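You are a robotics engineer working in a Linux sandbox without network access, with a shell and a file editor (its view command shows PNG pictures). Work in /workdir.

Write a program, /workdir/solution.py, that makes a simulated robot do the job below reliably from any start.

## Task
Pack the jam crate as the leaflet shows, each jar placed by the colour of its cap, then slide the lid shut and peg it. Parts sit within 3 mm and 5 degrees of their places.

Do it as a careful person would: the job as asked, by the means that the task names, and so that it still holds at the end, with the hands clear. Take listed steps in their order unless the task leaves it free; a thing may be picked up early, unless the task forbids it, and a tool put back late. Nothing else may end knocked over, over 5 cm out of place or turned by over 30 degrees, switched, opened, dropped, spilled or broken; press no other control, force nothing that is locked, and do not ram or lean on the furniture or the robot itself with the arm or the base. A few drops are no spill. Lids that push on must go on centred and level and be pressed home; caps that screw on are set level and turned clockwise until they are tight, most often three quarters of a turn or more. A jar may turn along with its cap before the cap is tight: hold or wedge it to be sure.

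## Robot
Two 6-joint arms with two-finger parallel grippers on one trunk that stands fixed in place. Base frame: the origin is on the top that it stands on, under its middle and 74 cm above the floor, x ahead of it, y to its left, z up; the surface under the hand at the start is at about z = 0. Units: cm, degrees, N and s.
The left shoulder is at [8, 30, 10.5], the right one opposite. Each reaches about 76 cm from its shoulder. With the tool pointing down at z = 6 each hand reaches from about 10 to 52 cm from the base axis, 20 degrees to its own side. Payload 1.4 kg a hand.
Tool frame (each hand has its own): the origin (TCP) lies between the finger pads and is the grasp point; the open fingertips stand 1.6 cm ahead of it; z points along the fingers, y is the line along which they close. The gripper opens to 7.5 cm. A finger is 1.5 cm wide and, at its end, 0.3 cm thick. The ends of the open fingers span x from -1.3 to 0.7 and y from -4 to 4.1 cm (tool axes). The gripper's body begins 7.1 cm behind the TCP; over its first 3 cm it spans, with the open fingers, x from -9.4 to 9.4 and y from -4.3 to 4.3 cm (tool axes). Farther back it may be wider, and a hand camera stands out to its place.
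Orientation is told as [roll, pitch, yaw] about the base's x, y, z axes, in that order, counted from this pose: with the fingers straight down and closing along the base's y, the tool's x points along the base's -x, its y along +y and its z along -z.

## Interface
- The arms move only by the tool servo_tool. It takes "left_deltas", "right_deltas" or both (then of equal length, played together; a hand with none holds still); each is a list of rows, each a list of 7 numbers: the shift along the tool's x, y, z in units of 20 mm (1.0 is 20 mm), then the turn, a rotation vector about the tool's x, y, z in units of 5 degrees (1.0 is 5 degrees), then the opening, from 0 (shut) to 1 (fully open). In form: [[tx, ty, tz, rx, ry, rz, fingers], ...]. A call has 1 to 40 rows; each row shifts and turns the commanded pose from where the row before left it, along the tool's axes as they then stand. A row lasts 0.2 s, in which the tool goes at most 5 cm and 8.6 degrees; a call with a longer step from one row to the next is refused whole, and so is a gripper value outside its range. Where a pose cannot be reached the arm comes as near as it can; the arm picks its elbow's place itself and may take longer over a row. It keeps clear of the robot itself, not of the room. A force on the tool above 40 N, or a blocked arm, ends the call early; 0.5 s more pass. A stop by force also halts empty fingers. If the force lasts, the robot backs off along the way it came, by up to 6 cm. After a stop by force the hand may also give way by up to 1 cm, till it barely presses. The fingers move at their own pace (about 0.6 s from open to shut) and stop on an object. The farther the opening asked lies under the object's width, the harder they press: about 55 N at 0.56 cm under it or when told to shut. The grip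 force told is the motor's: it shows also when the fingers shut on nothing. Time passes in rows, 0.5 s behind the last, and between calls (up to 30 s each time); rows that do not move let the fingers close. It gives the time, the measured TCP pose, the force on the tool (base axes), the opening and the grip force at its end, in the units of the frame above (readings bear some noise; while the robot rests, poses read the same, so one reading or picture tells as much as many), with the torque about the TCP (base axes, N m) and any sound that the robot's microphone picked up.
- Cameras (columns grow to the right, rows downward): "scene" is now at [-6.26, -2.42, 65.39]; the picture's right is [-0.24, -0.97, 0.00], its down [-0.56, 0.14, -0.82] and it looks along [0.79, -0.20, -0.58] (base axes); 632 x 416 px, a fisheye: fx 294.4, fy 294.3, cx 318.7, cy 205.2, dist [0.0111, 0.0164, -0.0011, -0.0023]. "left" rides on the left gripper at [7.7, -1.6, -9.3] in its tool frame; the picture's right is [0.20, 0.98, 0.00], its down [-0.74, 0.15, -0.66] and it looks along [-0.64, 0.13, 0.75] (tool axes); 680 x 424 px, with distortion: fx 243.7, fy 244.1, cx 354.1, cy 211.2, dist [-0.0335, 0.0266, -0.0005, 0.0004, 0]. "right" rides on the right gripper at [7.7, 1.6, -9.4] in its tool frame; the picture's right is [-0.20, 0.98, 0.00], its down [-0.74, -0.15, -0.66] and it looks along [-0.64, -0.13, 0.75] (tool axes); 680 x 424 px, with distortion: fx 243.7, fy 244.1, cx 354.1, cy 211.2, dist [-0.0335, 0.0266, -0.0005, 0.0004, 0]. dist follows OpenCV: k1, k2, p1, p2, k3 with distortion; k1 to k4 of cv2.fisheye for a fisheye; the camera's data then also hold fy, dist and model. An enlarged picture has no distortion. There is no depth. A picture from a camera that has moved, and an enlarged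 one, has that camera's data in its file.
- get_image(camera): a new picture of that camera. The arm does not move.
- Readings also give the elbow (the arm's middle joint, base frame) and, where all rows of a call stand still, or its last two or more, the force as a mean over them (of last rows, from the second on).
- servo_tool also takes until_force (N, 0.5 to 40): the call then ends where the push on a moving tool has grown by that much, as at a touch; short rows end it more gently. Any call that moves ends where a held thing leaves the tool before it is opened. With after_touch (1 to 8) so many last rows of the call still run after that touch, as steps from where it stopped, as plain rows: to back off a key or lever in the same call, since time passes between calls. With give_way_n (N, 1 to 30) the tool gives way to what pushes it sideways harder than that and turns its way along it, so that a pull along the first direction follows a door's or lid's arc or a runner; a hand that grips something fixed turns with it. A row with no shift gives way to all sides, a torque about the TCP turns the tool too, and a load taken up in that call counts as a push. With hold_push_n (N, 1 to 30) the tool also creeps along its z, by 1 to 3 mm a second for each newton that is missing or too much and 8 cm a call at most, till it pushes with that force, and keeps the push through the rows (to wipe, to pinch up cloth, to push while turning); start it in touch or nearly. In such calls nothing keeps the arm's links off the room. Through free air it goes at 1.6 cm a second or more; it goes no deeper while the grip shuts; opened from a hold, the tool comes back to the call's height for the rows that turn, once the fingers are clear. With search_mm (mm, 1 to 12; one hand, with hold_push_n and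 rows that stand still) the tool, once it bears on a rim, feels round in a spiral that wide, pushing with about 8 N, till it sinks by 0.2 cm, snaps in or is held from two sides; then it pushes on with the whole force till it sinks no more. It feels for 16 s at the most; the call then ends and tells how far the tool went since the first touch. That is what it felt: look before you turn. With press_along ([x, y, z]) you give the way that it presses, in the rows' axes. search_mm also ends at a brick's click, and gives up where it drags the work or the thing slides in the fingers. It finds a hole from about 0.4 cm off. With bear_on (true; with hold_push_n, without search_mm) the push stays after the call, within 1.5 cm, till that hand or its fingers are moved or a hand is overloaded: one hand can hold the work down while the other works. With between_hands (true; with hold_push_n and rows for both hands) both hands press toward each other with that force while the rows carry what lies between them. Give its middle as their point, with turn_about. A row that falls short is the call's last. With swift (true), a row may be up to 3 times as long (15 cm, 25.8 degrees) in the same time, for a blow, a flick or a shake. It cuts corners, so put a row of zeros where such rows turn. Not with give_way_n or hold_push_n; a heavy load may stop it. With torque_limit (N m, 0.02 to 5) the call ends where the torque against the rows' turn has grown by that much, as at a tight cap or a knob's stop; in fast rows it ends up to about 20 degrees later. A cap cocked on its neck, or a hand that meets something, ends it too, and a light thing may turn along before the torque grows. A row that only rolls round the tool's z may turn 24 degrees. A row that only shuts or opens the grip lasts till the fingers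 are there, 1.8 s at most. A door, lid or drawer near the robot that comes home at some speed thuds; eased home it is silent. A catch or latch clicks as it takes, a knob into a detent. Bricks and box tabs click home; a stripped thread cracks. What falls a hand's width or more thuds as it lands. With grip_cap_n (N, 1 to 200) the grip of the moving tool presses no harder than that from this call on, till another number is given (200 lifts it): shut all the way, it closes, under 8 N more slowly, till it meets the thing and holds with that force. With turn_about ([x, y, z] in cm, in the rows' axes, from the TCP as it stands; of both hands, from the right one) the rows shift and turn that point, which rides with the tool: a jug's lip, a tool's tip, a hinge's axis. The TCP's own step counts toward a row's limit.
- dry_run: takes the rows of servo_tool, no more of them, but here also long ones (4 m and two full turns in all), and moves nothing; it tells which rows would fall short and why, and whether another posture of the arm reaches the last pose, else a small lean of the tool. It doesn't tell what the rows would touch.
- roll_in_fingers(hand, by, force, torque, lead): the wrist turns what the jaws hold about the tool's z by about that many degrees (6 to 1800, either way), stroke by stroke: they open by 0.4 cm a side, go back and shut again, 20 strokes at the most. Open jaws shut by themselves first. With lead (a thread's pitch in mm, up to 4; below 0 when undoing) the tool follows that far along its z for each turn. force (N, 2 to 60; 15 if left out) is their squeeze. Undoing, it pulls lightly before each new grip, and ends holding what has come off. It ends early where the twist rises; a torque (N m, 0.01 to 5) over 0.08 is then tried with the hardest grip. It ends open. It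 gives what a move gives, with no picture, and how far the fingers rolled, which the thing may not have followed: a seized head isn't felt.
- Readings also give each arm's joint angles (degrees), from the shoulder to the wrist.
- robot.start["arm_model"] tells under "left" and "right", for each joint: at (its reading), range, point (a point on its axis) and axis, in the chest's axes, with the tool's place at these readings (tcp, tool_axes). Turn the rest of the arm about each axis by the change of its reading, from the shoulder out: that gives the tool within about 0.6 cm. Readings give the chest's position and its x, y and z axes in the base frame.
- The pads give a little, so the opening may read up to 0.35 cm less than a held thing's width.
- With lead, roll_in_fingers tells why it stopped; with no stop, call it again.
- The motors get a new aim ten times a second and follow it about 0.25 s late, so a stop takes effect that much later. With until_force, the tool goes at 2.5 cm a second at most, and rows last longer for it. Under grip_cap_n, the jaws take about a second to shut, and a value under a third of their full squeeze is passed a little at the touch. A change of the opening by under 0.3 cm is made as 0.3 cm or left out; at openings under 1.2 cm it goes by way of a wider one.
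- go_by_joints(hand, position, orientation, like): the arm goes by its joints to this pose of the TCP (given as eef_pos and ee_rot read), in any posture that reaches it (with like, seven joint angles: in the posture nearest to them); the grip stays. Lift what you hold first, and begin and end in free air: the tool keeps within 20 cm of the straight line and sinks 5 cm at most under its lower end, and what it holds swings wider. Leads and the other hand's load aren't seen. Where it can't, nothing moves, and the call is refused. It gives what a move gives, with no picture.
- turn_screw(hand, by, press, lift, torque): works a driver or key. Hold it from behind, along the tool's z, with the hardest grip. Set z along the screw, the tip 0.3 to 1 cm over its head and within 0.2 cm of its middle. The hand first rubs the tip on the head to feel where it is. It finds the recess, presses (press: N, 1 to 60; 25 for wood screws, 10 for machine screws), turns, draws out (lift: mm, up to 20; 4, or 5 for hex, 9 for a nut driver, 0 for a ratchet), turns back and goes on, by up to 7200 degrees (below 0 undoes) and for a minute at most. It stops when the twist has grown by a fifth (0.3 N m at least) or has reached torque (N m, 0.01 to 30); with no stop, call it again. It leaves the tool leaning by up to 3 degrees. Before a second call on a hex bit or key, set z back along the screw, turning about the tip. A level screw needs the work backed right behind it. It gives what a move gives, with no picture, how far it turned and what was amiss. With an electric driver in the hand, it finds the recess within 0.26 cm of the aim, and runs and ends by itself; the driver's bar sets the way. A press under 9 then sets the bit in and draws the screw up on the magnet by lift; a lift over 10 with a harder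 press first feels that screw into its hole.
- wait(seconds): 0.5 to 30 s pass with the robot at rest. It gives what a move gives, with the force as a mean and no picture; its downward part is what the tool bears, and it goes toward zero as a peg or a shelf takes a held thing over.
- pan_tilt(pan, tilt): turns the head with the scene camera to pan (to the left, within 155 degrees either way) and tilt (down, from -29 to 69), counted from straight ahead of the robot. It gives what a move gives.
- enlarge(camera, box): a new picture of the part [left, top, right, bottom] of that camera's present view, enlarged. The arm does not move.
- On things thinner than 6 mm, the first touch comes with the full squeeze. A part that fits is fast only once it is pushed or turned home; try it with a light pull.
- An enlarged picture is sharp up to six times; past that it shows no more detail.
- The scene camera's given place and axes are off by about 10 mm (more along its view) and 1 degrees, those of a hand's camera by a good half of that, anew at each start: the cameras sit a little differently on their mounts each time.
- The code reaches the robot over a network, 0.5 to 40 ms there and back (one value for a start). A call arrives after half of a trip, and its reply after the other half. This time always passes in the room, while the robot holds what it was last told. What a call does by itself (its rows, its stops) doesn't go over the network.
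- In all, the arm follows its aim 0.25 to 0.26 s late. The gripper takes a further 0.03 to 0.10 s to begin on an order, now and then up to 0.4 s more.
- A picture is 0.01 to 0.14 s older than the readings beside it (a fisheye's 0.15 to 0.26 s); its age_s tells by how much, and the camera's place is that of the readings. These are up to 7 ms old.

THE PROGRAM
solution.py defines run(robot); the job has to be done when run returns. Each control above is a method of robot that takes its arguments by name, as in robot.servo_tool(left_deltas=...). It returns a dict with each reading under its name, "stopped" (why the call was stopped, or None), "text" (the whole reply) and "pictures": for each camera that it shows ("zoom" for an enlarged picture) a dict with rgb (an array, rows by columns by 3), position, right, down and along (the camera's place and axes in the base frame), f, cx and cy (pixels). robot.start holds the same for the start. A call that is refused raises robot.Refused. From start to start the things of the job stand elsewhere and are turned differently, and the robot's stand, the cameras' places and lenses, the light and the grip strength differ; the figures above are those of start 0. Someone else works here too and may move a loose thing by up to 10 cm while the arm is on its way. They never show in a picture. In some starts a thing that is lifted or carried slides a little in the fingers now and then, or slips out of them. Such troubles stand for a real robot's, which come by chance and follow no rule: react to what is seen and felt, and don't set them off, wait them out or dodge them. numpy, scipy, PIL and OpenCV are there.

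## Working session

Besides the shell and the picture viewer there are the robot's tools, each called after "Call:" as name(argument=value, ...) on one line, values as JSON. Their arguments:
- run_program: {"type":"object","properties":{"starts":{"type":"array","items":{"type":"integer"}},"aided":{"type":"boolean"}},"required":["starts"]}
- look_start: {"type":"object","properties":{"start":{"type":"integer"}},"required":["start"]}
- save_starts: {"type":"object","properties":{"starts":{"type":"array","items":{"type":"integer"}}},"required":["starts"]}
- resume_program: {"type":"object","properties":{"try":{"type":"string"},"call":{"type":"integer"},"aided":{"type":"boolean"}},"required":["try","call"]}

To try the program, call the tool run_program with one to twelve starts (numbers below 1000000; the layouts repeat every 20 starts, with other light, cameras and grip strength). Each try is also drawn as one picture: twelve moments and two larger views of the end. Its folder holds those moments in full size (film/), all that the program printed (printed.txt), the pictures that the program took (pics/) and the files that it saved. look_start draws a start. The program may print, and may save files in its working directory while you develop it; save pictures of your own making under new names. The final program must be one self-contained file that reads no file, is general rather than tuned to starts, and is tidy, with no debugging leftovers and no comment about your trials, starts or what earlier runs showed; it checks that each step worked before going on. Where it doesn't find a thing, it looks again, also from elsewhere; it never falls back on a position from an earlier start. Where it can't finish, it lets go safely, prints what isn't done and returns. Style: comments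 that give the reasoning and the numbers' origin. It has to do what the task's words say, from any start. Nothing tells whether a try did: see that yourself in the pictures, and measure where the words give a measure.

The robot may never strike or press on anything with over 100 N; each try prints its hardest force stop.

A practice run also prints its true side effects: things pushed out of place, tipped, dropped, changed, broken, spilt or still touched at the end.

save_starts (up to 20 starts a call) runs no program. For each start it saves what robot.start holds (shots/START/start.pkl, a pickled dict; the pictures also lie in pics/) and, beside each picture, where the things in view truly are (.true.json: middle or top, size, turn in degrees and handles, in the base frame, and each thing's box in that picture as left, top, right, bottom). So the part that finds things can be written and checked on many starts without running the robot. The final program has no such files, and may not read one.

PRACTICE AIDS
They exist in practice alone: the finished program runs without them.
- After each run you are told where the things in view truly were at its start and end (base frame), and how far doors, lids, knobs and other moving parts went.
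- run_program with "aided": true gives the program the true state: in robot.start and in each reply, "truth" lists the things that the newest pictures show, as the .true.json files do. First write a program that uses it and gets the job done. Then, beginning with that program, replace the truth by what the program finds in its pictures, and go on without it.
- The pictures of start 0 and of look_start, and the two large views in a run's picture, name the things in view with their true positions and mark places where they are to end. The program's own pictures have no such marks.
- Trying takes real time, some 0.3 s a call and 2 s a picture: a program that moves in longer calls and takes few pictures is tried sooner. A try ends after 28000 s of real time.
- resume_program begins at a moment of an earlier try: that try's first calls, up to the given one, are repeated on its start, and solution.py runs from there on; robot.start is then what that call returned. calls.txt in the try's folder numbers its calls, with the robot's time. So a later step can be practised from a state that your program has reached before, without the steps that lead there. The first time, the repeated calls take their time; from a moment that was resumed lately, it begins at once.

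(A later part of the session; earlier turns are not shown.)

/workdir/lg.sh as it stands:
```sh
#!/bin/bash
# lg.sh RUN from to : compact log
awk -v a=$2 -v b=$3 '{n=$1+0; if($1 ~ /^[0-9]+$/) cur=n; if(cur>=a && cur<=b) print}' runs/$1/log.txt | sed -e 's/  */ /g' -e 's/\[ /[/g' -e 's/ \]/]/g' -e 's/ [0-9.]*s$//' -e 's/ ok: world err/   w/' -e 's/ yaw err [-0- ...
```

Call:
run_program(starts=[48,49,50,51,52,53,54,55,56,57,58,59], aided=true)

```text
start 48: the program ran to its end; ended at 698 s after 526 calls; force stops 0; side effects: none; picture: runs/024_start48/film.png
truly, at the start (base frame, cm): jam crate middle [32.9, 0.8, 4.5], turned -23.0 degrees; long divider middle [44.0, -25.0, 3.0], turned -90.0 degrees; short divider middle [38.5, -18.2, 3.0], turned -90.0 degrees; short divider middle [38.5, -31.8, 3.0], turned -90.0 degrees; strawberry jam jar middle [32.1, 22.3, 3.8], turned -125.0 degrees; quince jam jar middle [42.0, 32.3, 3.8], turned 56.0 degrees; plum jam jar middle [23.3, 22.3, 3.8], turned -97.0 degrees; gooseberry jam jar middle [40.9, 22.3, 3.8], turned -83.0 degrees; apricot jam jar middle [23.3, 31.1, 3.8], turned -69.0 degrees; blueberry jam jar middle [32.1, 31.1, 3.8], turned -55.0 degrees; sliding lid middle [28.0, -22.8, 3.0], turned -90.0 degrees; lid peg middle [27.5, -35.8, 2.3], turned -90.0 degrees; green tray middle [32.1, 26.7, 0.8], turned -90.0 degrees; green tray middle [33.5, -25.0, 1.1], turned -90.0 degrees; yellow t-shirt middle [43.7, 53.6, 3.4], its own corners (two of the hem, then the upper outer ends) [[43.7, 46.7, 0.2], [43.7, 52.4, 0.1], [53.0, 56.5, 0.1], [35.5, 47.7, 0.5]], the middle of its top edge [44.2, 62.7, 0.2], 21% lying open; jam crate leaflet middle [59.0, 8.7, 13.3], turned -91.0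 degrees
truly, at the end (base frame, cm): jam crate middle [22.5, 2.1, 4.5], turned -89.0 degrees; long divider middle [22.4, 2.2, 3.2], turned -89.0 degrees; short divider middle [22.4, 5.2, 3.2], turned -180.0 degrees; short divider middle [22.6, -0.9, 3.2], turned -179.0 degrees; strawberry jam jar middle [25.4, 8.4, 4.0], turned 101.0 degrees; quince jam jar middle [25.6, 2.2, 4.0], turned 57.0 degrees; plum jam jar middle [25.7, -3.8, 4.0], turned -116.0 degrees; gooseberry jam jar middle [19.3, 8.2, 4.0], turned 133.0 degrees; apricot jam jar middle [19.5, 2.0, 4.0], turned -50.0 degrees; blueberry jam jar middle [19.5, -3.9, 4.0], turned -54.0 degrees; sliding lid middle [22.5, 1.4, 9.0], turned -89.0 degrees; lid peg middle [22.7, -7.7, 8.3], turned -69.0 degrees; green tray middle [32.1, 26.7, 0.8], turned -90.0 degrees; green tray middle [33.6, -25.0, 1.1], turned -90.0 degrees; yellow t-shirt middle [43.7, 53.6, 3.4], its own corners (two of the hem, then the upper outer ends) [[43.7, 46.7, 0.2], [43.7, 52.4, 0.1], [53.0, 56.5, 0.1], [35.5, 47.7, 0.5]], the middle of its top edge [44.2, 62.7, 0.2], 21% lying open
456 Trouble: the crate is not where it should be
526 The crate is packed, shut and pegged.

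start 49: the program ran to its end; ended at 622 s after 474 calls; force stops 0; side effects: none; picture: runs/024_start49/film.png
truly, at the start (base frame, cm): jam crate middle [35.2, 5.4, 4.5], turned -168.0 degrees; long divider middle [44.0, -25.0, 3.0], turned -90.0 degrees; short divider middle [38.5, -18.2, 3.0], turned -90.0 degrees; short divider middle [38.5, -31.8, 3.0], turned -90.0 degrees; strawberry jam jar middle [32.9, 21.8, 3.8], turned -125.0 degrees; quince jam jar middle [41.6, 30.6, 3.8], turned -111.0 degrees; plum jam jar middle [24.1, 21.7, 3.8], turned -97.0 degrees; gooseberry jam jar middle [41.7, 21.8, 3.8], turned -83.0 degrees; apricot jam jar middle [24.0, 30.5, 3.8], turned -69.0 degrees; blueberry jam jar middle [32.8, 30.6, 3.8], turned -55.0 degrees; sliding lid middle [28.0, -22.8, 3.0], turned -90.0 degrees; lid peg middle [27.5, -35.8, 2.3], turned -90.0 degrees; green tray middle [32.9, 26.2, 0.8], turned -90.0 degrees; green tray middle [33.5, -25.0, 1.1], turned -90.0 degrees; yellow t-shirt middle [43.7, 53.6, 3.4], its own corners (two of the hem, then the upper outer ends) [[43.7, 46.7, 0.2], [43.7, 52.4, 0.1], [53.0, 56.5, 0.1], [35.5, 47.7, 0.5]], the middle of its top edge [44.2, 62.7, 0.2], 21% lying open; jam crate leaflet middle [59.1, -0.3, 13.3], turned -90.0 degrees
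truly, at the end (base frame, cm): jam crate middle [24.1, 2.8, 4.5], turned -92.0 degrees; long divider middle [24.1, 2.9, 3.2], turned -92.0 degrees; short divider middle [24.2, 5.9, 3.2], turned 180.0 degrees; short divider middle [23.9, -0.2, 3.2], turned 179.0 degrees; strawberry jam jar middle [27.3, 8.9, 4.0], turned 78.0 degrees; quince jam jar middle [27.1, 2.9, 4.0], turned -112.0 degrees; plum jam jar middle [26.8, -3.3, 4.0], turned -99.0 degrees; gooseberry jam jar middle [21.1, 9.2, 4.0], turned 150.0 degrees; apricot jam jar middle [20.9, 2.9, 4.0], turned -31.0 degrees; blueberry jam jar middle [20.9, -3.1, 4.0], turned -58.0 degrees; sliding lid middle [24.1, 2.1, 9.0], turned -92.0 degrees; lid peg middle [23.7, -6.9, 8.3], turned -72.0 degrees; green tray middle [32.9, 26.2, 0.8], turned -90.0 degrees; green tray middle [33.5, -25.0, 1.1], turned -90.0 degrees; yellow t-shirt middle [43.7, 53.6, 3.4], its own corners (two of the hem, then the upper outer ends) [[43.7, 46.7, 0.2], [43.7, 52.4, 0.1], [53.0, 56.5, 0.1], [35.5, 47.7, 0.5]], the middle of its top edge [44.2, 62.7, 0.2], 21% lying open
474 The crate is packed, shut and pegged.

start 50: the program ran to its end; ended at 616 s after 465 calls; force stops 0; side effects: none; picture: runs/024_start50/film.png
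truly, at the start (base frame, cm): jam crate middle [33.5, 3.5, 4.5], turned -90.0 degrees; long divider middle [43.9, -23.7, 3.0], turned -92.0 degrees; short divider middle [38.6, -16.7, 3.0], turned -92.0 degrees; short divider middle [38.1, -30.3, 3.0], turned -92.0 degrees; strawberry jam jar middle [33.0, 21.6, 3.8], turned -125.0 degrees; quince jam jar middle [41.8, 30.4, 3.8], turned -111.0 degrees; plum jam jar middle [24.2, 21.6, 3.8], turned -97.0 degrees; gooseberry jam jar middle [41.8, 21.6, 3.8], turned -83.0 degrees; apricot jam jar middle [24.2, 30.4, 3.8], turned -69.0 degrees; blueberry jam jar middle [33.0, 30.4, 3.8], turned -55.0 degrees; sliding lid middle [28.0, -20.9, 3.0], turned -92.0 degrees; lid peg middle [26.9, -33.9, 2.3], turned -92.0 degrees; green tray middle [33.0, 26.0, 0.8], turned -90.0 degrees; green tray middle [33.4, -23.3, 1.1], turned -92.0 degrees; yellow t-shirt middle [43.7, 53.6, 3.4], its own corners (two of the hem, then the upper outer ends) [[43.7, 46.7, 0.2], [43.7, 52.4, 0.1], [53.0, 56.5, 0.1], [35.5, 47.7, 0.5]], the middle of its top edge [44.2, 62.7, 0.2], 21% lying open; jam crate leaflet middle [59.6, 6.6, 13.3], turned -91.0 degrees
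truly, at the end (base frame, cm): jam crate middle [24.9, 3.9, 4.5], turned -91.0 degrees; long divider middle [24.8, 3.9, 3.2], turned -91.0 degrees; short divider middle [24.9, 7.1, 3.2], turned 179.0 degrees; short divider middle [24.7, 0.9, 3.2], turned 179.0 degrees; strawberry jam jar middle [28.0, 9.9, 4.0], turned 39.0 degrees; quince jam jar middle [27.8, 3.8, 4.0], turned -112.0 degrees; plum jam jar middle [27.8, -2.2, 4.0], turned -98.0 degrees; gooseberry jam jar middle [21.9, 10.2, 4.0], turned 131.0 degrees; apricot jam jar middle [21.7, 4.1, 4.0], turned -30.0 degrees; blueberry jam jar middle [21.7, -2.0, 4.0], turned -56.0 degrees; sliding lid middle [24.8, 3.2, 9.0], turned -92.0 degrees; lid peg middle [24.6, -5.9, 8.3], turned -92.0 degrees; green tray middle [33.0, 26.0, 0.8], turned -90.0 degrees; green tray middle [33.4, -23.3, 1.1], turned -92.0 degrees; yellow t-shirt middle [43.7, 53.6, 3.4], its own corners (two of the hem, then the upper outer ends) [[43.7, 46.7, 0.2], [43.7, 52.4, 0.1], [53.0, 56.5, 0.1], [35.5, 47.7, 0.5]], the middle of its top edge [44.2, 62.7, 0.2], 21% lying open
465 The crate is packed, shut and pegged.

start 51: the program ran to its end; ended at 633 s after 500 calls; force stops 0; side effects: none; picture: runs/024_start51/film.png
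truly, at the start (base frame, cm): jam crate middle [33.2, 3.3, 4.5], turned -86.0 degrees; long divider middle [43.5, -24.2, 3.0], turned -92.0 degrees; short divider middle [38.3, -17.2, 3.0], turned -92.0 degrees; short divider middle [37.8, -30.7, 3.0], turned -92.0 degrees; strawberry jam jar middle [34.2, 21.9, 3.8], turned -121.0 degrees; quince jam jar middle [42.4, 31.2, 3.8], turned -107.0 degrees; plum jam jar middle [25.4, 21.3, 3.8], turned -93.0 degrees; gooseberry jam jar middle [42.9, 22.4, 3.8], turned -79.0 degrees; apricot jam jar middle [24.8, 30.1, 3.8], turned -65.0 degrees; blueberry jam jar middle [33.6, 30.7, 3.8], turned -51.0 degrees; sliding lid middle [27.6, -21.3, 3.0], turned -92.0 degrees; lid peg middle [26.6, -34.3, 2.3], turned -92.0 degrees; green tray middle [33.9, 26.3, 0.8], turned -86.0 degrees; green tray middle [33.1, -23.7, 1.1], turned -92.0 degrees; yellow t-shirt middle [43.7, 53.6, 3.4], its own corners (two of the hem, then the upper outer ends) [[43.7, 46.7, 0.2], [43.7, 52.4, 0.1], [53.0, 56.5, 0.1], [35.5, 47.7, 0.5]], the middle of its top edge [44.2, 62.7, 0.2], 21% lying open; jam crate leaflet middle [59.6, 5.3, 13.3], turned -89.0 degrees
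truly, at the end (base frame, cm): jam crate middle [23.8, 3.2, 4.5], turned -90.0 degrees; long divider middle [23.8, 3.3, 3.2], turned -90.0 degrees; short divider middle [23.8, 6.4, 3.2], turned 179.0 degrees; short divider middle [23.8, 0.3, 3.2], turned 179.0 degrees; strawberry jam jar middle [26.9, 9.4, 4.0], turned 84.0 degrees; quince jam jar middle [26.7, 3.3, 4.0], turned -108.0 degrees; plum jam jar middle [26.8, -2.9, 4.0], turned -94.0 degrees; gooseberry jam jar middle [20.9, 9.5, 4.0], turned -4.0 degrees; apricot jam jar middle [20.7, 3.3, 4.0], turned -25.0 degrees; blueberry jam jar middle [20.5, -2.7, 4.0], turned -52.0 degrees; sliding lid middle [23.8, 2.5, 9.0], turned -90.0 degrees; lid peg middle [23.7, -6.5, 8.3], turned -90.0 degrees; green tray middle [33.9, 26.3, 0.8], turned -86.0 degrees; green tray middle [33.3, -23.8, 1.1], turned -92.0 degrees; yellow t-shirt middle [43.7, 53.6, 3.4], its own corners (two of the hem, then the upper outer ends) [[43.7, 46.7, 0.2], [43.7, 52.4, 0.1], [53.0, 56.5, 0.1], [35.5, 47.7, 0.5]], the middle of its top edge [44.2, 62.7, 0.2], 21% lying open
500 The crate is packed, shut and pegged.

start 52: the program ran to its end; ended at 148 s after 120 calls; force stops 0; side effects: none; picture: runs/024_start52/film.png
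truly, at the start (base frame, cm): jam crate middle [34.8, -1.9, 4.5], turned -18.0 degrees; long divider middle [44.1, -29.6, 3.0], turned -91.0 degrees; short divider middle [38.7, -22.8, 3.0], turned -91.0 degrees; short divider middle [38.5, -36.4, 3.0], turned -91.0 degrees; strawberry jam jar middle [33.3, 16.7, 3.8], turned -128.0 degrees; quince jam jar middle [42.4, 25.1, 3.8], turned -114.0 degrees; plum jam jar middle [24.5, 17.1, 3.8], turned -100.0 degrees; gooseberry jam jar middle [42.0, 16.3, 3.8], turned -86.0 degrees; apricot jam jar middle [24.9, 25.9, 3.8], turned -72.0 degrees; blueberry jam jar middle [33.7, 25.5, 3.8], turned -58.0 degrees; sliding lid middle [28.1, -27.2, 3.0], turned -91.0 degrees; lid peg middle [27.4, -40.2, 2.3], turned -91.0 degrees; green tray middle [33.6, -29.5, 1.1], turned -91.0 degrees; green tray middle [33.5, 21.1, 0.8], turned -93.0 degrees; yellow t-shirt middle [43.7, 48.6, 3.4], its own corners (two of the hem, then the upper outer ends) [[43.7, 41.7, 0.2], [43.7, 47.4, 0.1], [53.0, 51.5, 0.1], [35.5, 42.7, 0.5]], the middle of its top edge [44.2, 57.7, 0.2], 21% lying open; jam crate leaflet middle [60.2, 0.5, 13.3], turned -90.0 degrees
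truly, at the end (base frame, cm): jam crate middle [23.8, -2.0, 4.5], turned -88.0 degrees; long divider middle [44.1, -29.6, 3.0], turned -91.0 degrees; short divider middle [38.7, -22.8, 3.0], turned -91.0 degrees; short divider middle [38.5, -36.4, 3.0], turned -91.0 degrees; strawberry jam jar middle [33.3, 16.7, 3.8], turned -128.0 degrees; quince jam jar middle [42.4, 25.1, 3.8], turned -114.0 degrees; plum jam jar middle [24.5, 17.1, 3.8], turned -100.0 degrees; gooseberry jam jar middle [42.0, 16.3, 3.8], turned -86.0 degrees; apricot jam jar middle [24.9, 25.9, 3.8], turned -72.0 degrees; blueberry jam jar middle [33.7, 25.5, 3.8], turned -58.0 degrees; sliding lid middle [28.1, -27.2, 3.0], turned -91.0 degrees; lid peg middle [27.4, -40.2, 2.3], turned -91.0 degrees; green tray middle [33.6, -29.5, 1.1], turned -91.0 degrees; yellow t-shirt middle [43.7, 48.6, 3.4], its own corners (two of the hem, then the upper outer ends) [[43.7, 41.7, 0.2], [43.7, 47.4, 0.1], [53.0, 51.5, 0.1], [35.5, 42.7, 0.5]], the middle of its top edge [44.2, 57.7, 0.2], 21% lying open; green tray middle [33.5, 21.1, 0.8], turned -93.0 degrees
52 Trouble: the long divider is not where it should be
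73 Trouble: the long divider is not where it should be
96 Trouble: the long divider is not where it should be
117 Trouble: the long divider is not where it should be
120 Not done: long divider, first short divider, second short divider, red jar, purple jar, yellow jar, green jar, blue jar, orange jar, lid, peg

start 53: the program ran to its end; ended at 622 s after 480 calls; force stops 0; side effects: none; picture: runs/024_start53/film.png
truly, at the start (base frame, cm): jam crate middle [33.8, 3.4, 4.5], turned -91.0 degrees; long divider middle [43.8, -25.6, 3.0], turned -96.0 degrees; short divider middle [39.0, -18.3, 3.0], turned -96.0 degrees; short divider middle [37.7, -31.8, 3.0], turned -96.0 degrees; strawberry jam jar middle [33.0, 21.6, 3.8], turned -125.0 degrees; quince jam jar middle [41.8, 30.4, 3.8], turned -111.0 degrees; plum jam jar middle [24.2, 21.6, 3.8], turned -97.0 degrees; gooseberry jam jar middle [41.8, 21.6, 3.8], turned -83.0 degrees; apricot jam jar middle [24.2, 30.4, 3.8], turned -69.0 degrees; blueberry jam jar middle [33.0, 30.4, 3.8], turned -55.0 degrees; sliding lid middle [28.1, -21.8, 3.0], turned -96.0 degrees; lid peg middle [26.3, -34.7, 2.3], turned -96.0 degrees; green tray middle [33.0, 26.0, 0.8], turned -90.0 degrees; green tray middle [33.4, -24.6, 1.1], turned -96.0 degrees; yellow t-shirt middle [43.7, 53.6, 3.4], its own corners (two of the hem, then the upper outer ends) [[43.7, 46.7, 0.2], [43.7, 52.4, 0.1], [53.0, 56.5, 0.1], [35.5, 47.7, 0.5]], the middle of its top edge [44.2, 62.7, 0.2], 21% lying open; jam crate leaflet middle [60.0, 6.0, 13.3], turned -90.0 degrees
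truly, at the end (base frame, cm): jam crate middle [24.4, 3.4, 4.5], turned -90.0 degrees; long divider middle [24.4, 3.4, 3.2], turned -90.0 degrees; short divider middle [24.4, 6.5, 3.2], turned 180.0 degrees; short divider middle [24.4, 0.4, 3.2], turned -180.0 degrees; strawberry jam jar middle [27.5, 9.6, 4.0], turned 100.0 degrees; quince jam jar middle [27.4, 3.5, 4.0], turned -111.0 degrees; plum jam jar middle [27.4, -2.5, 4.0], turned -97.0 degrees; gooseberry jam jar middle [21.4, 9.6, 4.0], turned -8.0 degrees; apricot jam jar middle [21.4, 3.5, 4.0], turned -28.0 degrees; blueberry jam jar middle [21.5, -2.6, 4.0], turned -55.0 degrees; sliding lid middle [24.4, 2.7, 9.0], turned -90.0 degrees; lid peg middle [24.4, -6.4, 8.3], turned -70.0 degrees; green tray middle [33.0, 26.0, 0.8], turned -90.0 degrees; green tray middle [33.4, -24.6, 1.1], turned -96.0 degrees; yellow t-shirt middle [43.7, 53.6, 3.4], its own corners (two of the hem, then the upper outer ends) [[43.7, 46.7, 0.2], [43.7, 52.4, 0.1], [53.0, 56.5, 0.1], [35.5, 47.7, 0.5]], the middle of its top edge [44.2, 62.7, 0.2], 21% lying open
458 Trouble: the crate is not where it should be
480 The crate is packed, shut and pegged.

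start 54: the program ran to its end; ended at 629 s after 482 calls; force stops 0; side effects: none; picture: runs/024_start54/film.png
truly, at the start (base frame, cm): jam crate middle [34.4, 9.5, 4.5], turned -178.0 degrees; long divider middle [43.6, -19.0, 3.0], turned -93.0 degrees; short divider middle [38.4, -11.9, 3.0], turned -93.0 degrees; short divider middle [37.7, -25.5, 3.0], turned -93.0 degrees; strawberry jam jar middle [33.0, 26.6, 3.8], turned -125.0 degrees; quince jam jar middle [41.8, 35.4, 3.8], turned -111.0 degrees; plum jam jar middle [24.2, 26.6, 3.8], turned -97.0 degrees; gooseberry jam jar middle [41.8, 26.6, 3.8], turned -83.0 degrees; apricot jam jar middle [24.2, 35.4, 3.8], turned -69.0 degrees; blueberry jam jar middle [33.0, 35.4, 3.8], turned -55.0 degrees; sliding lid middle [27.7, -15.9, 3.0], turned -93.0 degrees; lid peg middle [26.6, -28.9, 2.3], turned -93.0 degrees; green tray middle [33.0, 31.0, 0.8], turned -90.0 degrees; green tray middle [33.1, -18.4, 1.1], turned -93.0 degrees; jam crate leaflet middle [58.9, 7.6, 13.3], turned -89.0 degrees; yellow t-shirt middle [43.7, 58.6, 3.4], its own corners (two of the hem, then the upper outer ends) [[43.7, 51.7, 0.2], [43.7, 57.4, 0.1], [53.0, 61.5, 0.1], [35.5, 52.7, 0.5]], the middle of its top edge [44.2, 67.7, 0.2], 21% lying open
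truly, at the end (base frame, cm): jam crate middle [26.3, 8.8, 4.5], turned -91.0 degrees; long divider middle [26.3, 8.8, 3.2], turned -91.0 degrees; short divider middle [26.3, 11.8, 3.2], turned 179.0 degrees; short divider middle [26.2, 5.7, 3.2], turned -180.0 degrees; strawberry jam jar middle [29.5, 15.0, 4.0], turned 101.0 degrees; quince jam jar middle [29.3, 8.7, 4.0], turned -112.0 degrees; plum jam jar middle [29.3, 2.7, 4.0], turned -121.0 degrees; gooseberry jam jar middle [23.4, 15.0, 4.0], turned 130.0 degrees; apricot jam jar middle [23.2, 9.0, 4.0], turned -50.0 degrees; blueberry jam jar middle [23.1, 2.8, 4.0], turned -57.0 degrees; sliding lid middle [26.3, 8.1, 9.0], turned -91.0 degrees; lid peg middle [26.1, -1.0, 8.3], turned -91.0 degrees; green tray middle [33.0, 31.0, 0.8], turned -90.0 degrees; green tray middle [33.0, -18.4, 1.1], turned -93.0 degrees; yellow t-shirt middle [43.7, 58.6, 3.4], its own corners (two of the hem, then the upper outer ends) [[43.7, 51.7, 0.2], [43.7, 57.4, 0.1], [53.0, 61.5, 0.1], [35.5, 52.7, 0.5]], the middle of its top edge [44.2, 67.7, 0.2], 21% lying open
482 The crate is packed, shut and pegged.

start 55: the program ran to its end; ended at 616 s after 464 calls; force stops 0; side effects: none; picture: runs/024_start55/film.png
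truly, at the start (base frame, cm): jam crate middle [32.7, 4.9, 4.5], turned -19.0 degrees; long divider middle [43.9, -24.6, 3.0], turned -93.0 degrees; short divider middle [38.8, -17.4, 3.0], turned -93.0 degrees; short divider middle [38.1, -31.0, 3.0], turned -93.0 degrees; strawberry jam jar middle [33.0, 21.6, 3.8], turned -125.0 degrees; quince jam jar middle [41.8, 30.4, 3.8], turned -111.0 degrees; plum jam jar middle [24.2, 21.6, 3.8], turned -97.0 degrees; gooseberry jam jar middle [41.8, 21.6, 3.8], turned -83.0 degrees; apricot jam jar middle [24.2, 30.4, 3.8], turned -69.0 degrees; blueberry jam jar middle [33.0, 30.4, 3.8], turned -55.0 degrees; sliding lid middle [28.1, -21.4, 3.0], turned -93.0 degrees; lid peg middle [26.8, -34.4, 2.3], turned -93.0 degrees; green tray middle [33.0, 26.0, 0.8], turned -90.0 degrees; green tray middle [33.4, -24.0, 1.1], turned -93.0 degrees; yellow t-shirt middle [43.7, 53.6, 3.4], its own corners (two of the hem, then the upper outer ends) [[43.7, 46.7, 0.2], [43.7, 52.4, 0.1], [53.0, 56.5, 0.1], [35.5, 47.7, 0.5]], the middle of its top edge [44.2, 62.7, 0.2], 21% lying open; jam crate leaflet middle [60.0, 6.0, 13.3], turned -90.0 degrees
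truly, at the end (base frame, cm): jam crate middle [23.1, 3.9, 4.5], turned -89.0 degrees; long divider middle [23.1, 3.9, 3.2], turned -89.0 degrees; short divider middle [23.0, 7.0, 3.2], turned -176.0 degrees; short divider middle [23.2, 0.8, 3.2], turned 179.0 degrees; strawberry jam jar middle [26.0, 10.2, 4.0], turned 20.0 degrees; quince jam jar middle [26.1, 3.9, 4.0], turned -110.0 degrees; plum jam jar middle [26.2, -2.2, 4.0], turned -97.0 degrees; gooseberry jam jar middle [20.0, 9.9, 4.0], turned -7.0 degrees; apricot jam jar middle [20.0, 3.8, 4.0], turned -28.0 degrees; blueberry jam jar middle [20.2, -2.2, 4.0], turned -54.0 degrees; sliding lid middle [23.2, 3.2, 9.0], turned -89.0 degrees; lid peg middle [23.3, -5.9, 8.3], turned -89.0 degrees; green tray middle [33.0, 26.0, 0.8], turned -90.0 degrees; green tray middle [33.5, -23.9, 1.1], turned -93.0 degrees; yellow t-shirt middle [43.7, 53.6, 3.4], its own corners (two of the hem, then the upper outer ends) [[43.7, 46.7, 0.2], [43.7, 52.4, 0.1], [53.0, 56.5, 0.1], [35.5, 47.7, 0.5]], the middle of its top edge [44.2, 62.7, 0.2], 21% lying open
464 The crate is packed, shut and pegged.

start 56: the program ran to its end; ended at 683 s after 516 calls; force stops 0; side effects: none; picture: runs/024_start56/film.png
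truly, at the start (base frame, cm): jam crate middle [33.0, 1.6, 4.5], turned 85.0 degrees; long divider middle [44.0, -25.0, 3.0], turned -90.0 degrees; short divider middle [38.5, -18.2, 3.0], turned -90.0 degrees; short divider middle [38.5, -31.8, 3.0], turned -90.0 degrees; strawberry jam jar middle [33.0, 21.6, 3.8], turned -125.0 degrees; quince jam jar middle [41.8, 30.4, 3.8], turned -111.0 degrees; plum jam jar middle [24.2, 21.6, 3.8], turned -97.0 degrees; gooseberry jam jar middle [41.8, 21.6, 3.8], turned -83.0 degrees; apricot jam jar middle [24.2, 30.4, 3.8], turned -69.0 degrees; blueberry jam jar middle [33.0, 30.4, 3.8], turned -55.0 degrees; sliding lid middle [28.0, -22.8, 3.0], turned -90.0 degrees; lid peg middle [27.5, -35.8, 2.3], turned -90.0 degrees; green tray middle [33.0, 26.0, 0.8], turned -90.0 degrees; green tray middle [33.5, -25.0, 1.1], turned -90.0 degrees; yellow t-shirt middle [43.7, 53.6, 3.4], its own corners (two of the hem, then the upper outer ends) [[43.7, 46.7, 0.2], [43.7, 52.4, 0.1], [53.0, 56.5, 0.1], [35.5, 47.7, 0.5]], the middle of its top edge [44.2, 62.7, 0.2], 21% lying open; jam crate leaflet middle [59.1, 8.2, 13.3], turned -89.0 degrees
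truly, at the end (base frame, cm): jam crate middle [23.1, 3.0, 4.5], turned -88.0 degrees; long divider middle [23.1, 3.0, 3.2], turned -88.0 degrees; short divider middle [22.9, 6.1, 3.2], turned -179.0 degrees; short divider middle [23.2, 0.0, 3.2], turned 2.0 degrees; strawberry jam jar middle [26.0, 9.2, 4.0], turned 102.0 degrees; quince jam jar middle [26.1, 3.0, 4.0], turned -109.0 degrees; plum jam jar middle [26.2, -3.0, 4.0], turned -95.0 degrees; gooseberry jam jar middle [19.8, 9.0, 4.0], turned 154.0 degrees; apricot jam jar middle [20.1, 2.9, 4.0], turned -27.0 degrees; blueberry jam jar middle [20.4, -3.1, 4.0], turned -53.0 degrees; sliding lid middle [23.1, 2.2, 9.0], turned -88.0 degrees; lid peg middle [23.5, -6.8, 8.3], turned -70.0 degrees; green tray middle [33.0, 26.0, 0.8], turned -90.0 degrees; green tray middle [33.4, -25.0, 1.1], turned -90.0 degrees; yellow t-shirt middle [43.7, 53.6, 3.4], its own corners (two of the hem, then the upper outer ends) [[43.7, 46.7, 0.2], [43.7, 52.4, 0.1], [53.0, 56.5, 0.1], [35.5, 47.7, 0.5]], the middle of its top edge [44.2, 62.7, 0.2], 21% lying open
438 Trouble: the crate is not where it should be
494 Trouble: the crate is not where it should be
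516 The crate is packed, shut and pegged.

start 57: the program ran to its end; ended at 626 s after 474 calls; force stops 0; side effects: none; picture: runs/024_start57/film.png
truly, at the start (base frame, cm): jam crate middle [33.7, 2.3, 4.5], turned -99.0 degrees; long divider middle [44.0, -25.0, 3.0], turned -90.0 degrees; short divider middle [38.5, -18.2, 3.0], turned -90.0 degrees; short divider middle [38.5, -31.8, 3.0], turned -90.0 degrees; strawberry jam jar middle [33.0, 21.6, 3.8], turned -125.0 degrees; quince jam jar middle [41.8, 30.4, 3.8], turned -111.0 degrees; plum jam jar middle [24.2, 21.6, 3.8], turned -97.0 degrees; gooseberry jam jar middle [41.8, 21.6, 3.8], turned -83.0 degrees; apricot jam jar middle [24.2, 30.4, 3.8], turned -69.0 degrees; blueberry jam jar middle [33.0, 30.4, 3.8], turned -55.0 degrees; sliding lid middle [28.0, -22.8, 3.0], turned -90.0 degrees; lid peg middle [27.5, -35.8, 2.3], turned -90.0 degrees; green tray middle [33.0, 26.0, 0.8], turned -90.0 degrees; green tray middle [33.5, -25.0, 1.1], turned -90.0 degrees; yellow t-shirt middle [43.7, 53.6, 3.4], its own corners (two of the hem, then the upper outer ends) [[43.7, 46.7, 0.2], [43.7, 52.4, 0.1], [53.0, 56.5, 0.1], [35.5, 47.7, 0.5]], the middle of its top edge [44.2, 62.7, 0.2], 21% lying open; jam crate leaflet middle [58.2, 4.9, 13.3], turned -90.0 degrees
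truly, at the end (base frame, cm): jam crate middle [23.5, 2.7, 4.5], turned -91.0 degrees; long divider middle [23.5, 2.8, 3.2], turned -91.0 degrees; short divider middle [23.5, 5.9, 3.2], turned 179.0 degrees; short divider middle [23.4, -0.2, 3.2], turned -1.0 degrees; strawberry jam jar middle [26.6, 8.9, 4.0], turned 58.0 degrees; quince jam jar middle [26.4, 2.7, 4.0], turned -112.0 degrees; plum jam jar middle [26.4, -3.3, 4.0], turned -99.0 degrees; gooseberry jam jar middle [20.7, 9.0, 4.0], turned 151.0 degrees; apricot jam jar middle [20.5, 2.8, 4.0], turned -30.0 degrees; blueberry jam jar middle [20.2, -3.2, 4.0], turned -56.0 degrees; sliding lid middle [23.5, 2.0, 9.0], turned -91.0 degrees; lid peg middle [23.3, -7.1, 8.3], turned -71.0 degrees; green tray middle [33.0, 26.0, 0.8], turned -90.0 degrees; green tray middle [33.5, -25.0, 1.1], turned -90.0 degrees; yellow t-shirt middle [43.7, 53.6, 3.4], its own corners (two of the hem, then the upper outer ends) [[43.7, 46.7, 0.2], [43.7, 52.4, 0.1], [53.0, 56.5, 0.1], [35.5, 47.7, 0.5]], the middle of its top edge [44.2, 62.7, 0.2], 21% lying open
474 The crate is packed, shut and pegged.

start 58: the program ran to its end; ended at 573 s after 452 calls; force stops 0; side effects: none; picture: runs/024_start58/film.png
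truly, at the start (base frame, cm): jam crate middle [23.5, -1.9, 4.5], turned -178.0 degrees; long divider middle [39.0, -30.0, 3.0], turned -90.0 degrees; short divider middle [33.5, -23.2, 3.0], turned -90.0 degrees; short divider middle [33.5, -36.8, 3.0], turned -90.0 degrees; strawberry jam jar middle [28.0, 16.6, 3.8], turned -125.0 degrees; quince jam jar middle [36.8, 25.4, 3.8], turned -111.0 degrees; plum jam jar middle [19.2, 16.6, 3.8], turned -97.0 degrees; gooseberry jam jar middle [36.8, 16.6, 3.8], turned -83.0 degrees; apricot jam jar middle [19.2, 25.4, 3.8], turned -69.0 degrees; blueberry jam jar middle [28.0, 25.4, 3.8], turned -55.0 degrees; sliding lid middle [23.0, -27.8, 3.0], turned -90.0 degrees; green tray middle [28.5, -30.0, 1.1], turned -90.0 degrees; green tray middle [28.0, 21.0, 0.8], turned -90.0 degrees; yellow t-shirt middle [38.7, 48.6, 3.4], its own corners (two of the hem, then the upper outer ends) [[38.7, 41.7, 0.2], [38.7, 47.4, 0.1], [48.0, 51.5, 0.1], [30.5, 42.7, 0.5]], the middle of its top edge [39.2, 57.7, 0.2], 21% lying open; jam crate leaflet middle [54.8, 0.0, 13.3], turned -89.0 degrees
truly, at the end (base frame, cm): jam crate middle [23.9, -2.3, 4.5], turned -92.0 degrees; long divider middle [23.9, -2.2, 3.2], turned -92.0 degrees; short divider middle [24.0, 0.8, 3.2], turned 178.0 degrees; short divider middle [23.8, -5.3, 3.2], turned -2.0 degrees; strawberry jam jar middle [27.2, 3.7, 4.0], turned 98.0 degrees; quince jam jar middle [26.8, -2.4, 4.0], turned -112.0 degrees; plum jam jar middle [26.9, -8.5, 4.0], turned -99.0 degrees; gooseberry jam jar middle [21.1, 4.0, 4.0], turned 171.0 degrees; apricot jam jar middle [20.9, -2.3, 4.0], turned -90.0 degrees; blueberry jam jar middle [20.8, -8.2, 4.0],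 turned -56.0 degrees; sliding lid middle [24.0, -3.0, 9.0], turned -92.0 degrees; lid peg middle [23.6, -12.1, 8.3], turned -53.0 degrees; green tray middle [28.6, -30.0, 1.1], turned -90.0 degrees; yellow t-shirt middle [38.7, 48.6, 3.4], its own corners (two of the hem, then the upper outer ends) [[38.7, 41.7, 0.2], [38.7, 47.4, 0.1], [48.0, 51.5, 0.1], [30.5, 42.7, 0.5]], the middle of its top edge [39.2, 57.7, 0.2], 21% lying open; green tray middle [28.0, 21.0, 0.8], turned -90.0 degrees
452 The crate is packed, shut and pegged.

start 59: the program ran to its end; ended at 611 s after 453 calls; force stops 0; side effects: none; picture: runs/024_start59/film.png
truly, at the start (base frame, cm): jam crate middle [28.3, 2.0, 4.5], turned 177.0 degrees; long divider middle [44.0, -25.0, 3.0], turned -90.0 degrees; short divider middle [38.5, -18.2, 3.0], turned -90.0 degrees; short divider middle [38.5, -31.8, 3.0], turned -90.0 degrees; strawberry jam jar middle [33.9, 21.7, 3.8], turned -127.0 degrees; quince jam jar middle [42.9, 30.3, 3.8], turned -113.0 degrees; plum jam jar middle [25.1, 22.0, 3.8], turned -99.0 degrees; gooseberry jam jar middle [42.7, 21.5, 3.8], turned -85.0 degrees; apricot jam jar middle [25.3, 30.8, 3.8], turned -71.0 degrees; blueberry jam jar middle [34.1, 30.5, 3.8], turned -57.0 degrees; sliding lid middle [28.0, -22.8, 3.0], turned -90.0 degrees; lid peg middle [27.5, -35.8, 2.3], turned -90.0 degrees; green tray middle [34.0, 26.1, 0.8], turned -92.0 degrees; green tray middle [33.5, -25.0, 1.1], turned -90.0 degrees; yellow t-shirt middle [43.7, 53.6, 3.4], its own corners (two of the hem, then the upper outer ends) [[43.7, 46.7, 0.2], [43.7, 52.4, 0.1], [53.0, 56.5, 0.1], [35.5, 47.7, 0.5]], the middle of its top edge [44.2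, 62.7, 0.2], 21% lying open; jam crate leaflet middle [60.0, -2.3, 13.3], turned -91.0 degrees
truly, at the end (base frame, cm): jam crate middle [24.1, 3.5, 4.5], turned -92.0 degrees; long divider middle [24.1, 3.6, 3.2], turned -92.0 degrees; short divider middle [24.2, 6.6, 3.2], turned -179.0 degrees; short divider middle [24.0, 0.5, 3.2], turned 177.0 degrees; strawberry jam jar middle [27.4, 9.6, 4.0], turned 12.0 degrees; quince jam jar middle [27.0, 3.4, 4.0], turned -114.0 degrees; plum jam jar middle [26.9, -2.7, 4.0], turned -101.0 degrees; gooseberry jam jar middle [21.3, 9.8, 4.0], turned -12.0 degrees; apricot jam jar middle [20.9, 3.7, 4.0], turned -52.0 degrees; blueberry jam jar middle [20.8, -2.4, 4.0], turned -57.0 degrees; sliding lid middle [24.0, 2.8, 9.0], turned -92.0 degrees; lid peg middle [23.7, -6.3, 8.3], turned -73.0 degrees; green tray middle [34.0, 26.1, 0.8], turned -92.0 degrees; green tray middle [33.6, -25.0, 1.1], turned -90.0 degrees; yellow t-shirt middle [43.7, 53.6, 3.4], its own corners (two of the hem, then the upper outer ends) [[43.7, 46.7, 0.2], [43.7, 52.4, 0.1], [53.0, 56.5, 0.1], [35.5, 47.7, 0.5]], the middle of its top edge [44.2, 62.7, 0.2], 21% lying open
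453 The crate is packed, shut and pegged.
```

```bash
cd /workdir; ./lg.sh 024_start52 36 75 | cut -c1-170; for s in 48 53 56; do echo == $s; grep -B7 'PRINT Trouble' runs/024_start$s/log.txt | grep -v ' ok: ' | cut -c1-150; done
```

```text
 36 fit crate share 0.93 n 511 odd 7.5 shift [-0.09 0.45 -0.2 0.4 0.12 0.43]
   w [-1.1 -0.09 -0.02] 
 37 go left [35.66 4.27 11.77] miss [-0.14 0.01 -0.31] [0.31 0.53 -0.01] F [4. -5.2 2.7] gap 3.21
 38 fit crate share 0.89 n 604 odd 4.2 shift [-0.06 0.05 0.05 0.27 0.28 0.08]
 38 fit crate share 0.89 n 602 odd 3.6 shift [-0.07 0.05 0.05 0.27 0.27 0.1] LOOSE
   w [-1.07 -0.11 -0.02] 
 39 go left [35.69 4.24 7.97] miss [-0.02 0.04 0.23] [0.18 -0.05 0.01] F [1.4 -1.6 1.9] gap 3.21
 41 go left [29.05 -1.56 7.97] miss [0.17 -0.14 0.26] [-1.08 -0.16 1.54] F [-6. 6.4 0.2] gap 0.97
 43 go left [29.25 -1.69 15.21] miss [0.16 -0.02 -0.06] [-0.41 -0.18 0.16] F [-4.4 5.8 -4.4] gap 3.19
 44 fit crate share 0.92 n 513 odd 1.1 shift [-0.25 0.32 0.08 0.06 -0.29 -0.11]
   w [-1.05 -0.15 -0.01] 
 45 t=59 > fit_part long divider
 45 t=59 > grasp long divider
 45 t=59 > view_crate right
 47 fit crate share 0.87 n 725 odd 3.5 shift [0.03 -0.16 0.02 0.19 -0. 0.38]
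 47 fit crate share 0.87 n 725 odd 1.2 shift [0.03 -0.16 0.02 0.18 0. 0.38] LOOSE
   w [-1.11 -0.2 -0.01] 
 48 fit crate share 0.84 n 424 odd 7.3 shift [3.95 1.52 -2.19 -1.26 -3.91 -2.12]
 48 fit crate share 0.84 n 424 odd 5.6 shift [3.95 1.52 -2.19 -1.26 -3.88 -2.12] LOOSE
   w [-0.87 -0.41 -0.01] 
 50 fit lid share 0.47 n 199 odd 10.0 shift [-0.99 0.46 -0.26 -1.29 0.48 -0.38]
 50 fit long divider share 0.66 n 134 odd 23.8 shift [-1.64 1.54 0.92 2. 0.44 -0.35]
   w [-0.67 -0.41 0.] in crate [28.27 19.21 2.95] true [28.29 19.32 3.] tilt 0
 51 go right [43.4 -30.27 8.19] miss [0.08 0.02 0.18] [0. -0.22 -0.01] F [-2.1 -0.3 0.8] gap 2.4
 52 fit long divider share 0.73 n 154 odd 49.4 shift [0.29 0.59 0.67 2. 0. -0.74]
52 PRINT Trouble: the long divider is not where it should be
 52 t=71 > recover
 53 go right [43.48 -30.25 10.86] miss [0.04 -0.04 -0.06] [-0.09 0.09 0.02] F [2.1 -0.7 -0.9] gap 2.4
 54 go right [43.51 -30.28 16.] miss [-0.02 -0.14 -0.22] [-0.06 0.41 0.1] F [5.3 -0.8 0.6] gap 2.4
 54 t=74 > survey
 55 t=79 > seek crate 
 56 fit crate share 0.95 n 1093 odd 0.6 shift [-0.04 0.01 0.03 0.09 0.05 0.05]
   w [-0.54 -0.4 -0.01] 
 56 t=79 > seek parts tray 
 57 fit parts tray share 0.84 n 385 odd 2.9 shift [-0.03 -0.25 -0.28 0.43 0.73 0.3]
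 57 t=79 > seek long divider 
 58 fit long divider share 0.94 n 254 odd 3.5 shift [0.21 0.1 -0.08 -0.05 -0.13 0.04]
   w [-0.66 -0.48 -0.] in crate [28.37 19.2 2.94] true [28.29 19.32 3.] tilt 0
 58 t=79 > seek first short divider 
 59 fit first short divider share 0.83 n 283 odd 4.8 shift [-0.06 -0.14 0.25 0.41 -0.16 -0.14]
   w [-0.67 -0.36 -0.02] in crate [21.27 14.03 2.95] true [21.31 14.17 3.] tilt 0
 59 t=79 > seek second short divider 
 60 fit second short divider share 0.94 n 230 odd 1.6 shift [0.04 0.06 -0.11 -0.05 0.17 0.08]
   w [-0.72 -0.48 0.02] in crate [34.97 13.31 2.97] true [34.89 13.49 3.] tilt 0
 60 t=79 > seek lid 
 61 fit lid share 0.97 n 513 odd 2.1 shift [0.07 0.09 -0.17 -0.05 -0.12 0.]
   w [-0.61 -0.41 -0.1] in crate [25.35 3.35 2.88] true [25.33 3.42 3.] tilt 0
 61 t=79 > seek peg 
 62 fit peg share 0.82 n 93 odd 2.8 shift [0.16 0.12 -0.18 0.02 -0.02 0.11]
   w [-0.71 -0.45 -0.02] in crate [38.36 2.1 2.24] true [38.3 2.26 2.3] tilt 0
 62 t=79 > seek red jar 
63 cap red jar 1.0
 63 fit red jar share 0.88 n 328 odd 0.7 shift [0.03 0.04 -0.06 0.06 0.1 0.04]
   w [-0.39 -0.36 -0.07] in crate [-18.39 10.27 3.72] true [-18.36 10.15 3.8] tilt 0
 63 t=79 > seek purple jar 
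64 cap purple jar 0.96
 64 fit purple jar share 0.88 n 353 odd 0.5 shift [0.04 0.02 -0.1 -0. 0.06 0.03]
   w [-0.39 -0.3 -0.07] in crate [-19.16 1.48 3.73] true [-19.06 1.37 3.8] tilt 0
 64 t=79 > seek yellow jar 
65 cap yellow jar 1.0
 65 fit yellow jar share 0.93 n 295 odd 1.0 shift [-0.01 0.03 -0.02 0.11 0.12 0.04]
   w [-0.19 -0.45 -0.07] in crate [-26.42 19.82 3.71] true [-26.43 19.53 3.8] tilt 0
 65 t=79 > seek green jar 
66 cap green jar 1.0
 66 fit green jar share 0.88 n 291 odd 0.1 shift [0.05 0.01 -0.05 -0.02 -0.01 0.03]
   w [-0.26 -0.46 -0.07] in crate [-17.64 19.05 3.71] true [-17.65 18.83 3.8] tilt 0
 66 t=79 > seek blue jar 
67 cap blue jar 1.0
 67 fit blue jar share 0.87 n 327 odd 0.2 shift [0.03 0.02 -0.05 0.03 -0.02 -0.]
   w [-0.29 -0.37 -0.07] in crate [-27.19 11.03 3.73] true [-27.14 10.85 3.8] tilt 0
 67 t=79 > seek orange jar 
68 cap orange jar 1.0
 68 fit orange jar share 0.87 n 359 odd 0.4 shift [0.01 0.03 -0.02 0.09 0.02 -0.02]
   w [-0.31 -0.31 -0.07] in crate [-27.94 2.24 3.74] true [-27.84 2.07 3.8] tilt 0
 68 t=79 > bring_crate
 68 t=79 > fit_part long divider
 68 t=79 > grasp long divider
 68 t=79 > view_crate right
 70 fit crate share 0.85 n 712 odd 0.8 shift [-0.03 -0. 0.06 0.1 0.03 0.08]
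 70 fit crate share 0.85 n 712 odd 0.6 shift [-0.03 -0. 0.06 0.1 0.04 0.08] LOOSE
   w [-0.53 -0.4 -0.01] 
 71 fit crate share 0.84 n 423 odd 4.6 shift [3.56 0.74 -2.1 -1.54 -3.8 -2.21]
 71 fit crate share 0.93 n 433 odd 14.1 shift [3.44 -0.37 -1.07 -5.76 -2.98 -2.01] LOOSE
   w [-0.42 -0.53 -0.01] 
 73 fit lid share 0.47 n 201 odd 8.2 shift [-0.68 0.19 -0.31 -1.62 0.62 -0.27]
 73 fit long divider share 0.64 n 135 odd 15.5 shift [-0.87 1.37 0.49 1.37 0.42 -0.47]
73 PRINT Trouble: the long divider is not where it should be
 73 t=94 > recover
 74 go right [38.99 -30.4 16.13] miss [-0.04 0.05 -0.06] [-0.12 -0.28 0.22] F [-6. 0.4 -3.3] gap 2.4
 75 go right [38.96 -30.34 16.] miss [0.06 -0.04 -0.07] [0.06 -0.24 -0.15] F [6.4 -0.1 3.8] gap 2.4
 75 t=96 > survey
== 48
 455 fit crate            share 0.74 n 127 odd   1.9 shift [ 0.   -0.07 -0.04 -0.13 -0.21 -0.03]  0.2s
 456 fit crate            share 0.90 n 539 odd   0.5 shift [-0.    0.01 -0.05 -0.06 -0.05  0.06]  0.4s
 456 fit crate            share 0.90 n 539 odd   0.5 shift [-0.    0.01 -0.05 -0.06 -0.06  0.06] LOOSE 0.3s
 456 fit lid              share 1.00 n 117 odd   2.0 shift [-0.01  0.07  0.08 -0.09 -0.18  0.05]  0.2s
456 PRINT Trouble: the crate is not where it should be
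== 53
 453 go right [24.91 -6.35 10.15] miss [0.05 0.1  0.12] [-0.06 -0.19  0.14] F [2.6 3.2 7.3] gap 1.44
        seat None offset [-0.14  0.02 -0.    0.28 -0.05  0.11] height -0.00
 454 t=587 > let_go peg
 456 go right [24.91 -6.2  12.8 ] miss [-0.04  0.03  0.02] [0.   0.1  0.13] F [-1.3 -1.2 -2.6] gap 4.05
 457 go right [24.87 -6.17 16.  ] miss [ 0.08 -0.04  0.04] [ 0.23 -0.28 -0.06] F [-2.6 -3.6 -4.1] gap 4.05
 458 fit crate            share 0.71 n 239 odd   2.9 shift [ 0.08  0.02 -0.07 -0.11 -0.3  -0.07]  0.3s
 458 fit crate            share 0.71 n 239 odd   2.9 shift [ 0.08  0.02 -0.07 -0.11 -0.3  -0.06] LOOSE 0.2s
458 PRINT Trouble: the crate is not where it should be
== 56
 434 fit lid              share 1.00 n  61 odd   3.0 shift [-0.01 -0.12  0.12  0.03  0.05  0.04]  0.2s
 434 t=572 > let_go lid
 436 go right [23.07  0.27 12.66] miss [0.13 0.17 0.07] [ 0.3  -0.31 -0.15] F [-1.4 -1.8 -3.3] gap 4.03
 437 go right [23.2   0.44 16.  ] miss [-0.05  0.13  0.18] [ 0.3  -0.22  0.17] F [-3.3 -4.9 -3.4] gap 4.03
 438 fit crate            share 0.73 n 296 odd   0.4 shift [ 0.04  0.08 -0.01  0.03 -0.06 -0.03]  0.3s
 438 fit crate            share 0.73 n 299 odd   0.2 shift [ 0.04  0.08 -0.01  0.03 -0.08 -0.03] LOOSE 0.3s
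438 PRINT Trouble: the crate is not where it should be
--
 489 go right [23.53 -7.41 10.46] miss [0.06 0.02 0.13] [ 0.24 -0.04 -0.16] F [0.2 1.3 1.5] gap 1.44
        seat None offset [-0.05  0.05 -0.    0.05  0.24 -0.16] height -0.00
 490 t=648 > let_go peg
 492 go right [23.58 -7.38 13.1 ] miss [ 0.06 -0.02  0.09] [-0.01 -0.    0.  ] F [-1.2 -1.3 -3.2] gap 4.07
 493 go right [23.64 -7.4  16.  ] miss [ 0.02 -0.1  -0.05] [-0.11  0.18 -0.05] F [-4.9 -3.3 -3.5] gap 4.07
 494 fit crate            share 0.72 n 236 odd   1.6 shift [ 0.1   0.12  0.   -0.09  0.14 -0.15]  0.3s
 494 fit crate            share 0.73 n 235 odd   0.7 shift [ 0.1   0.12 -0.   -0.06  0.14 -0.15] LOOSE 0.2s
494 PRINT Trouble: the crate is not where it should be
```

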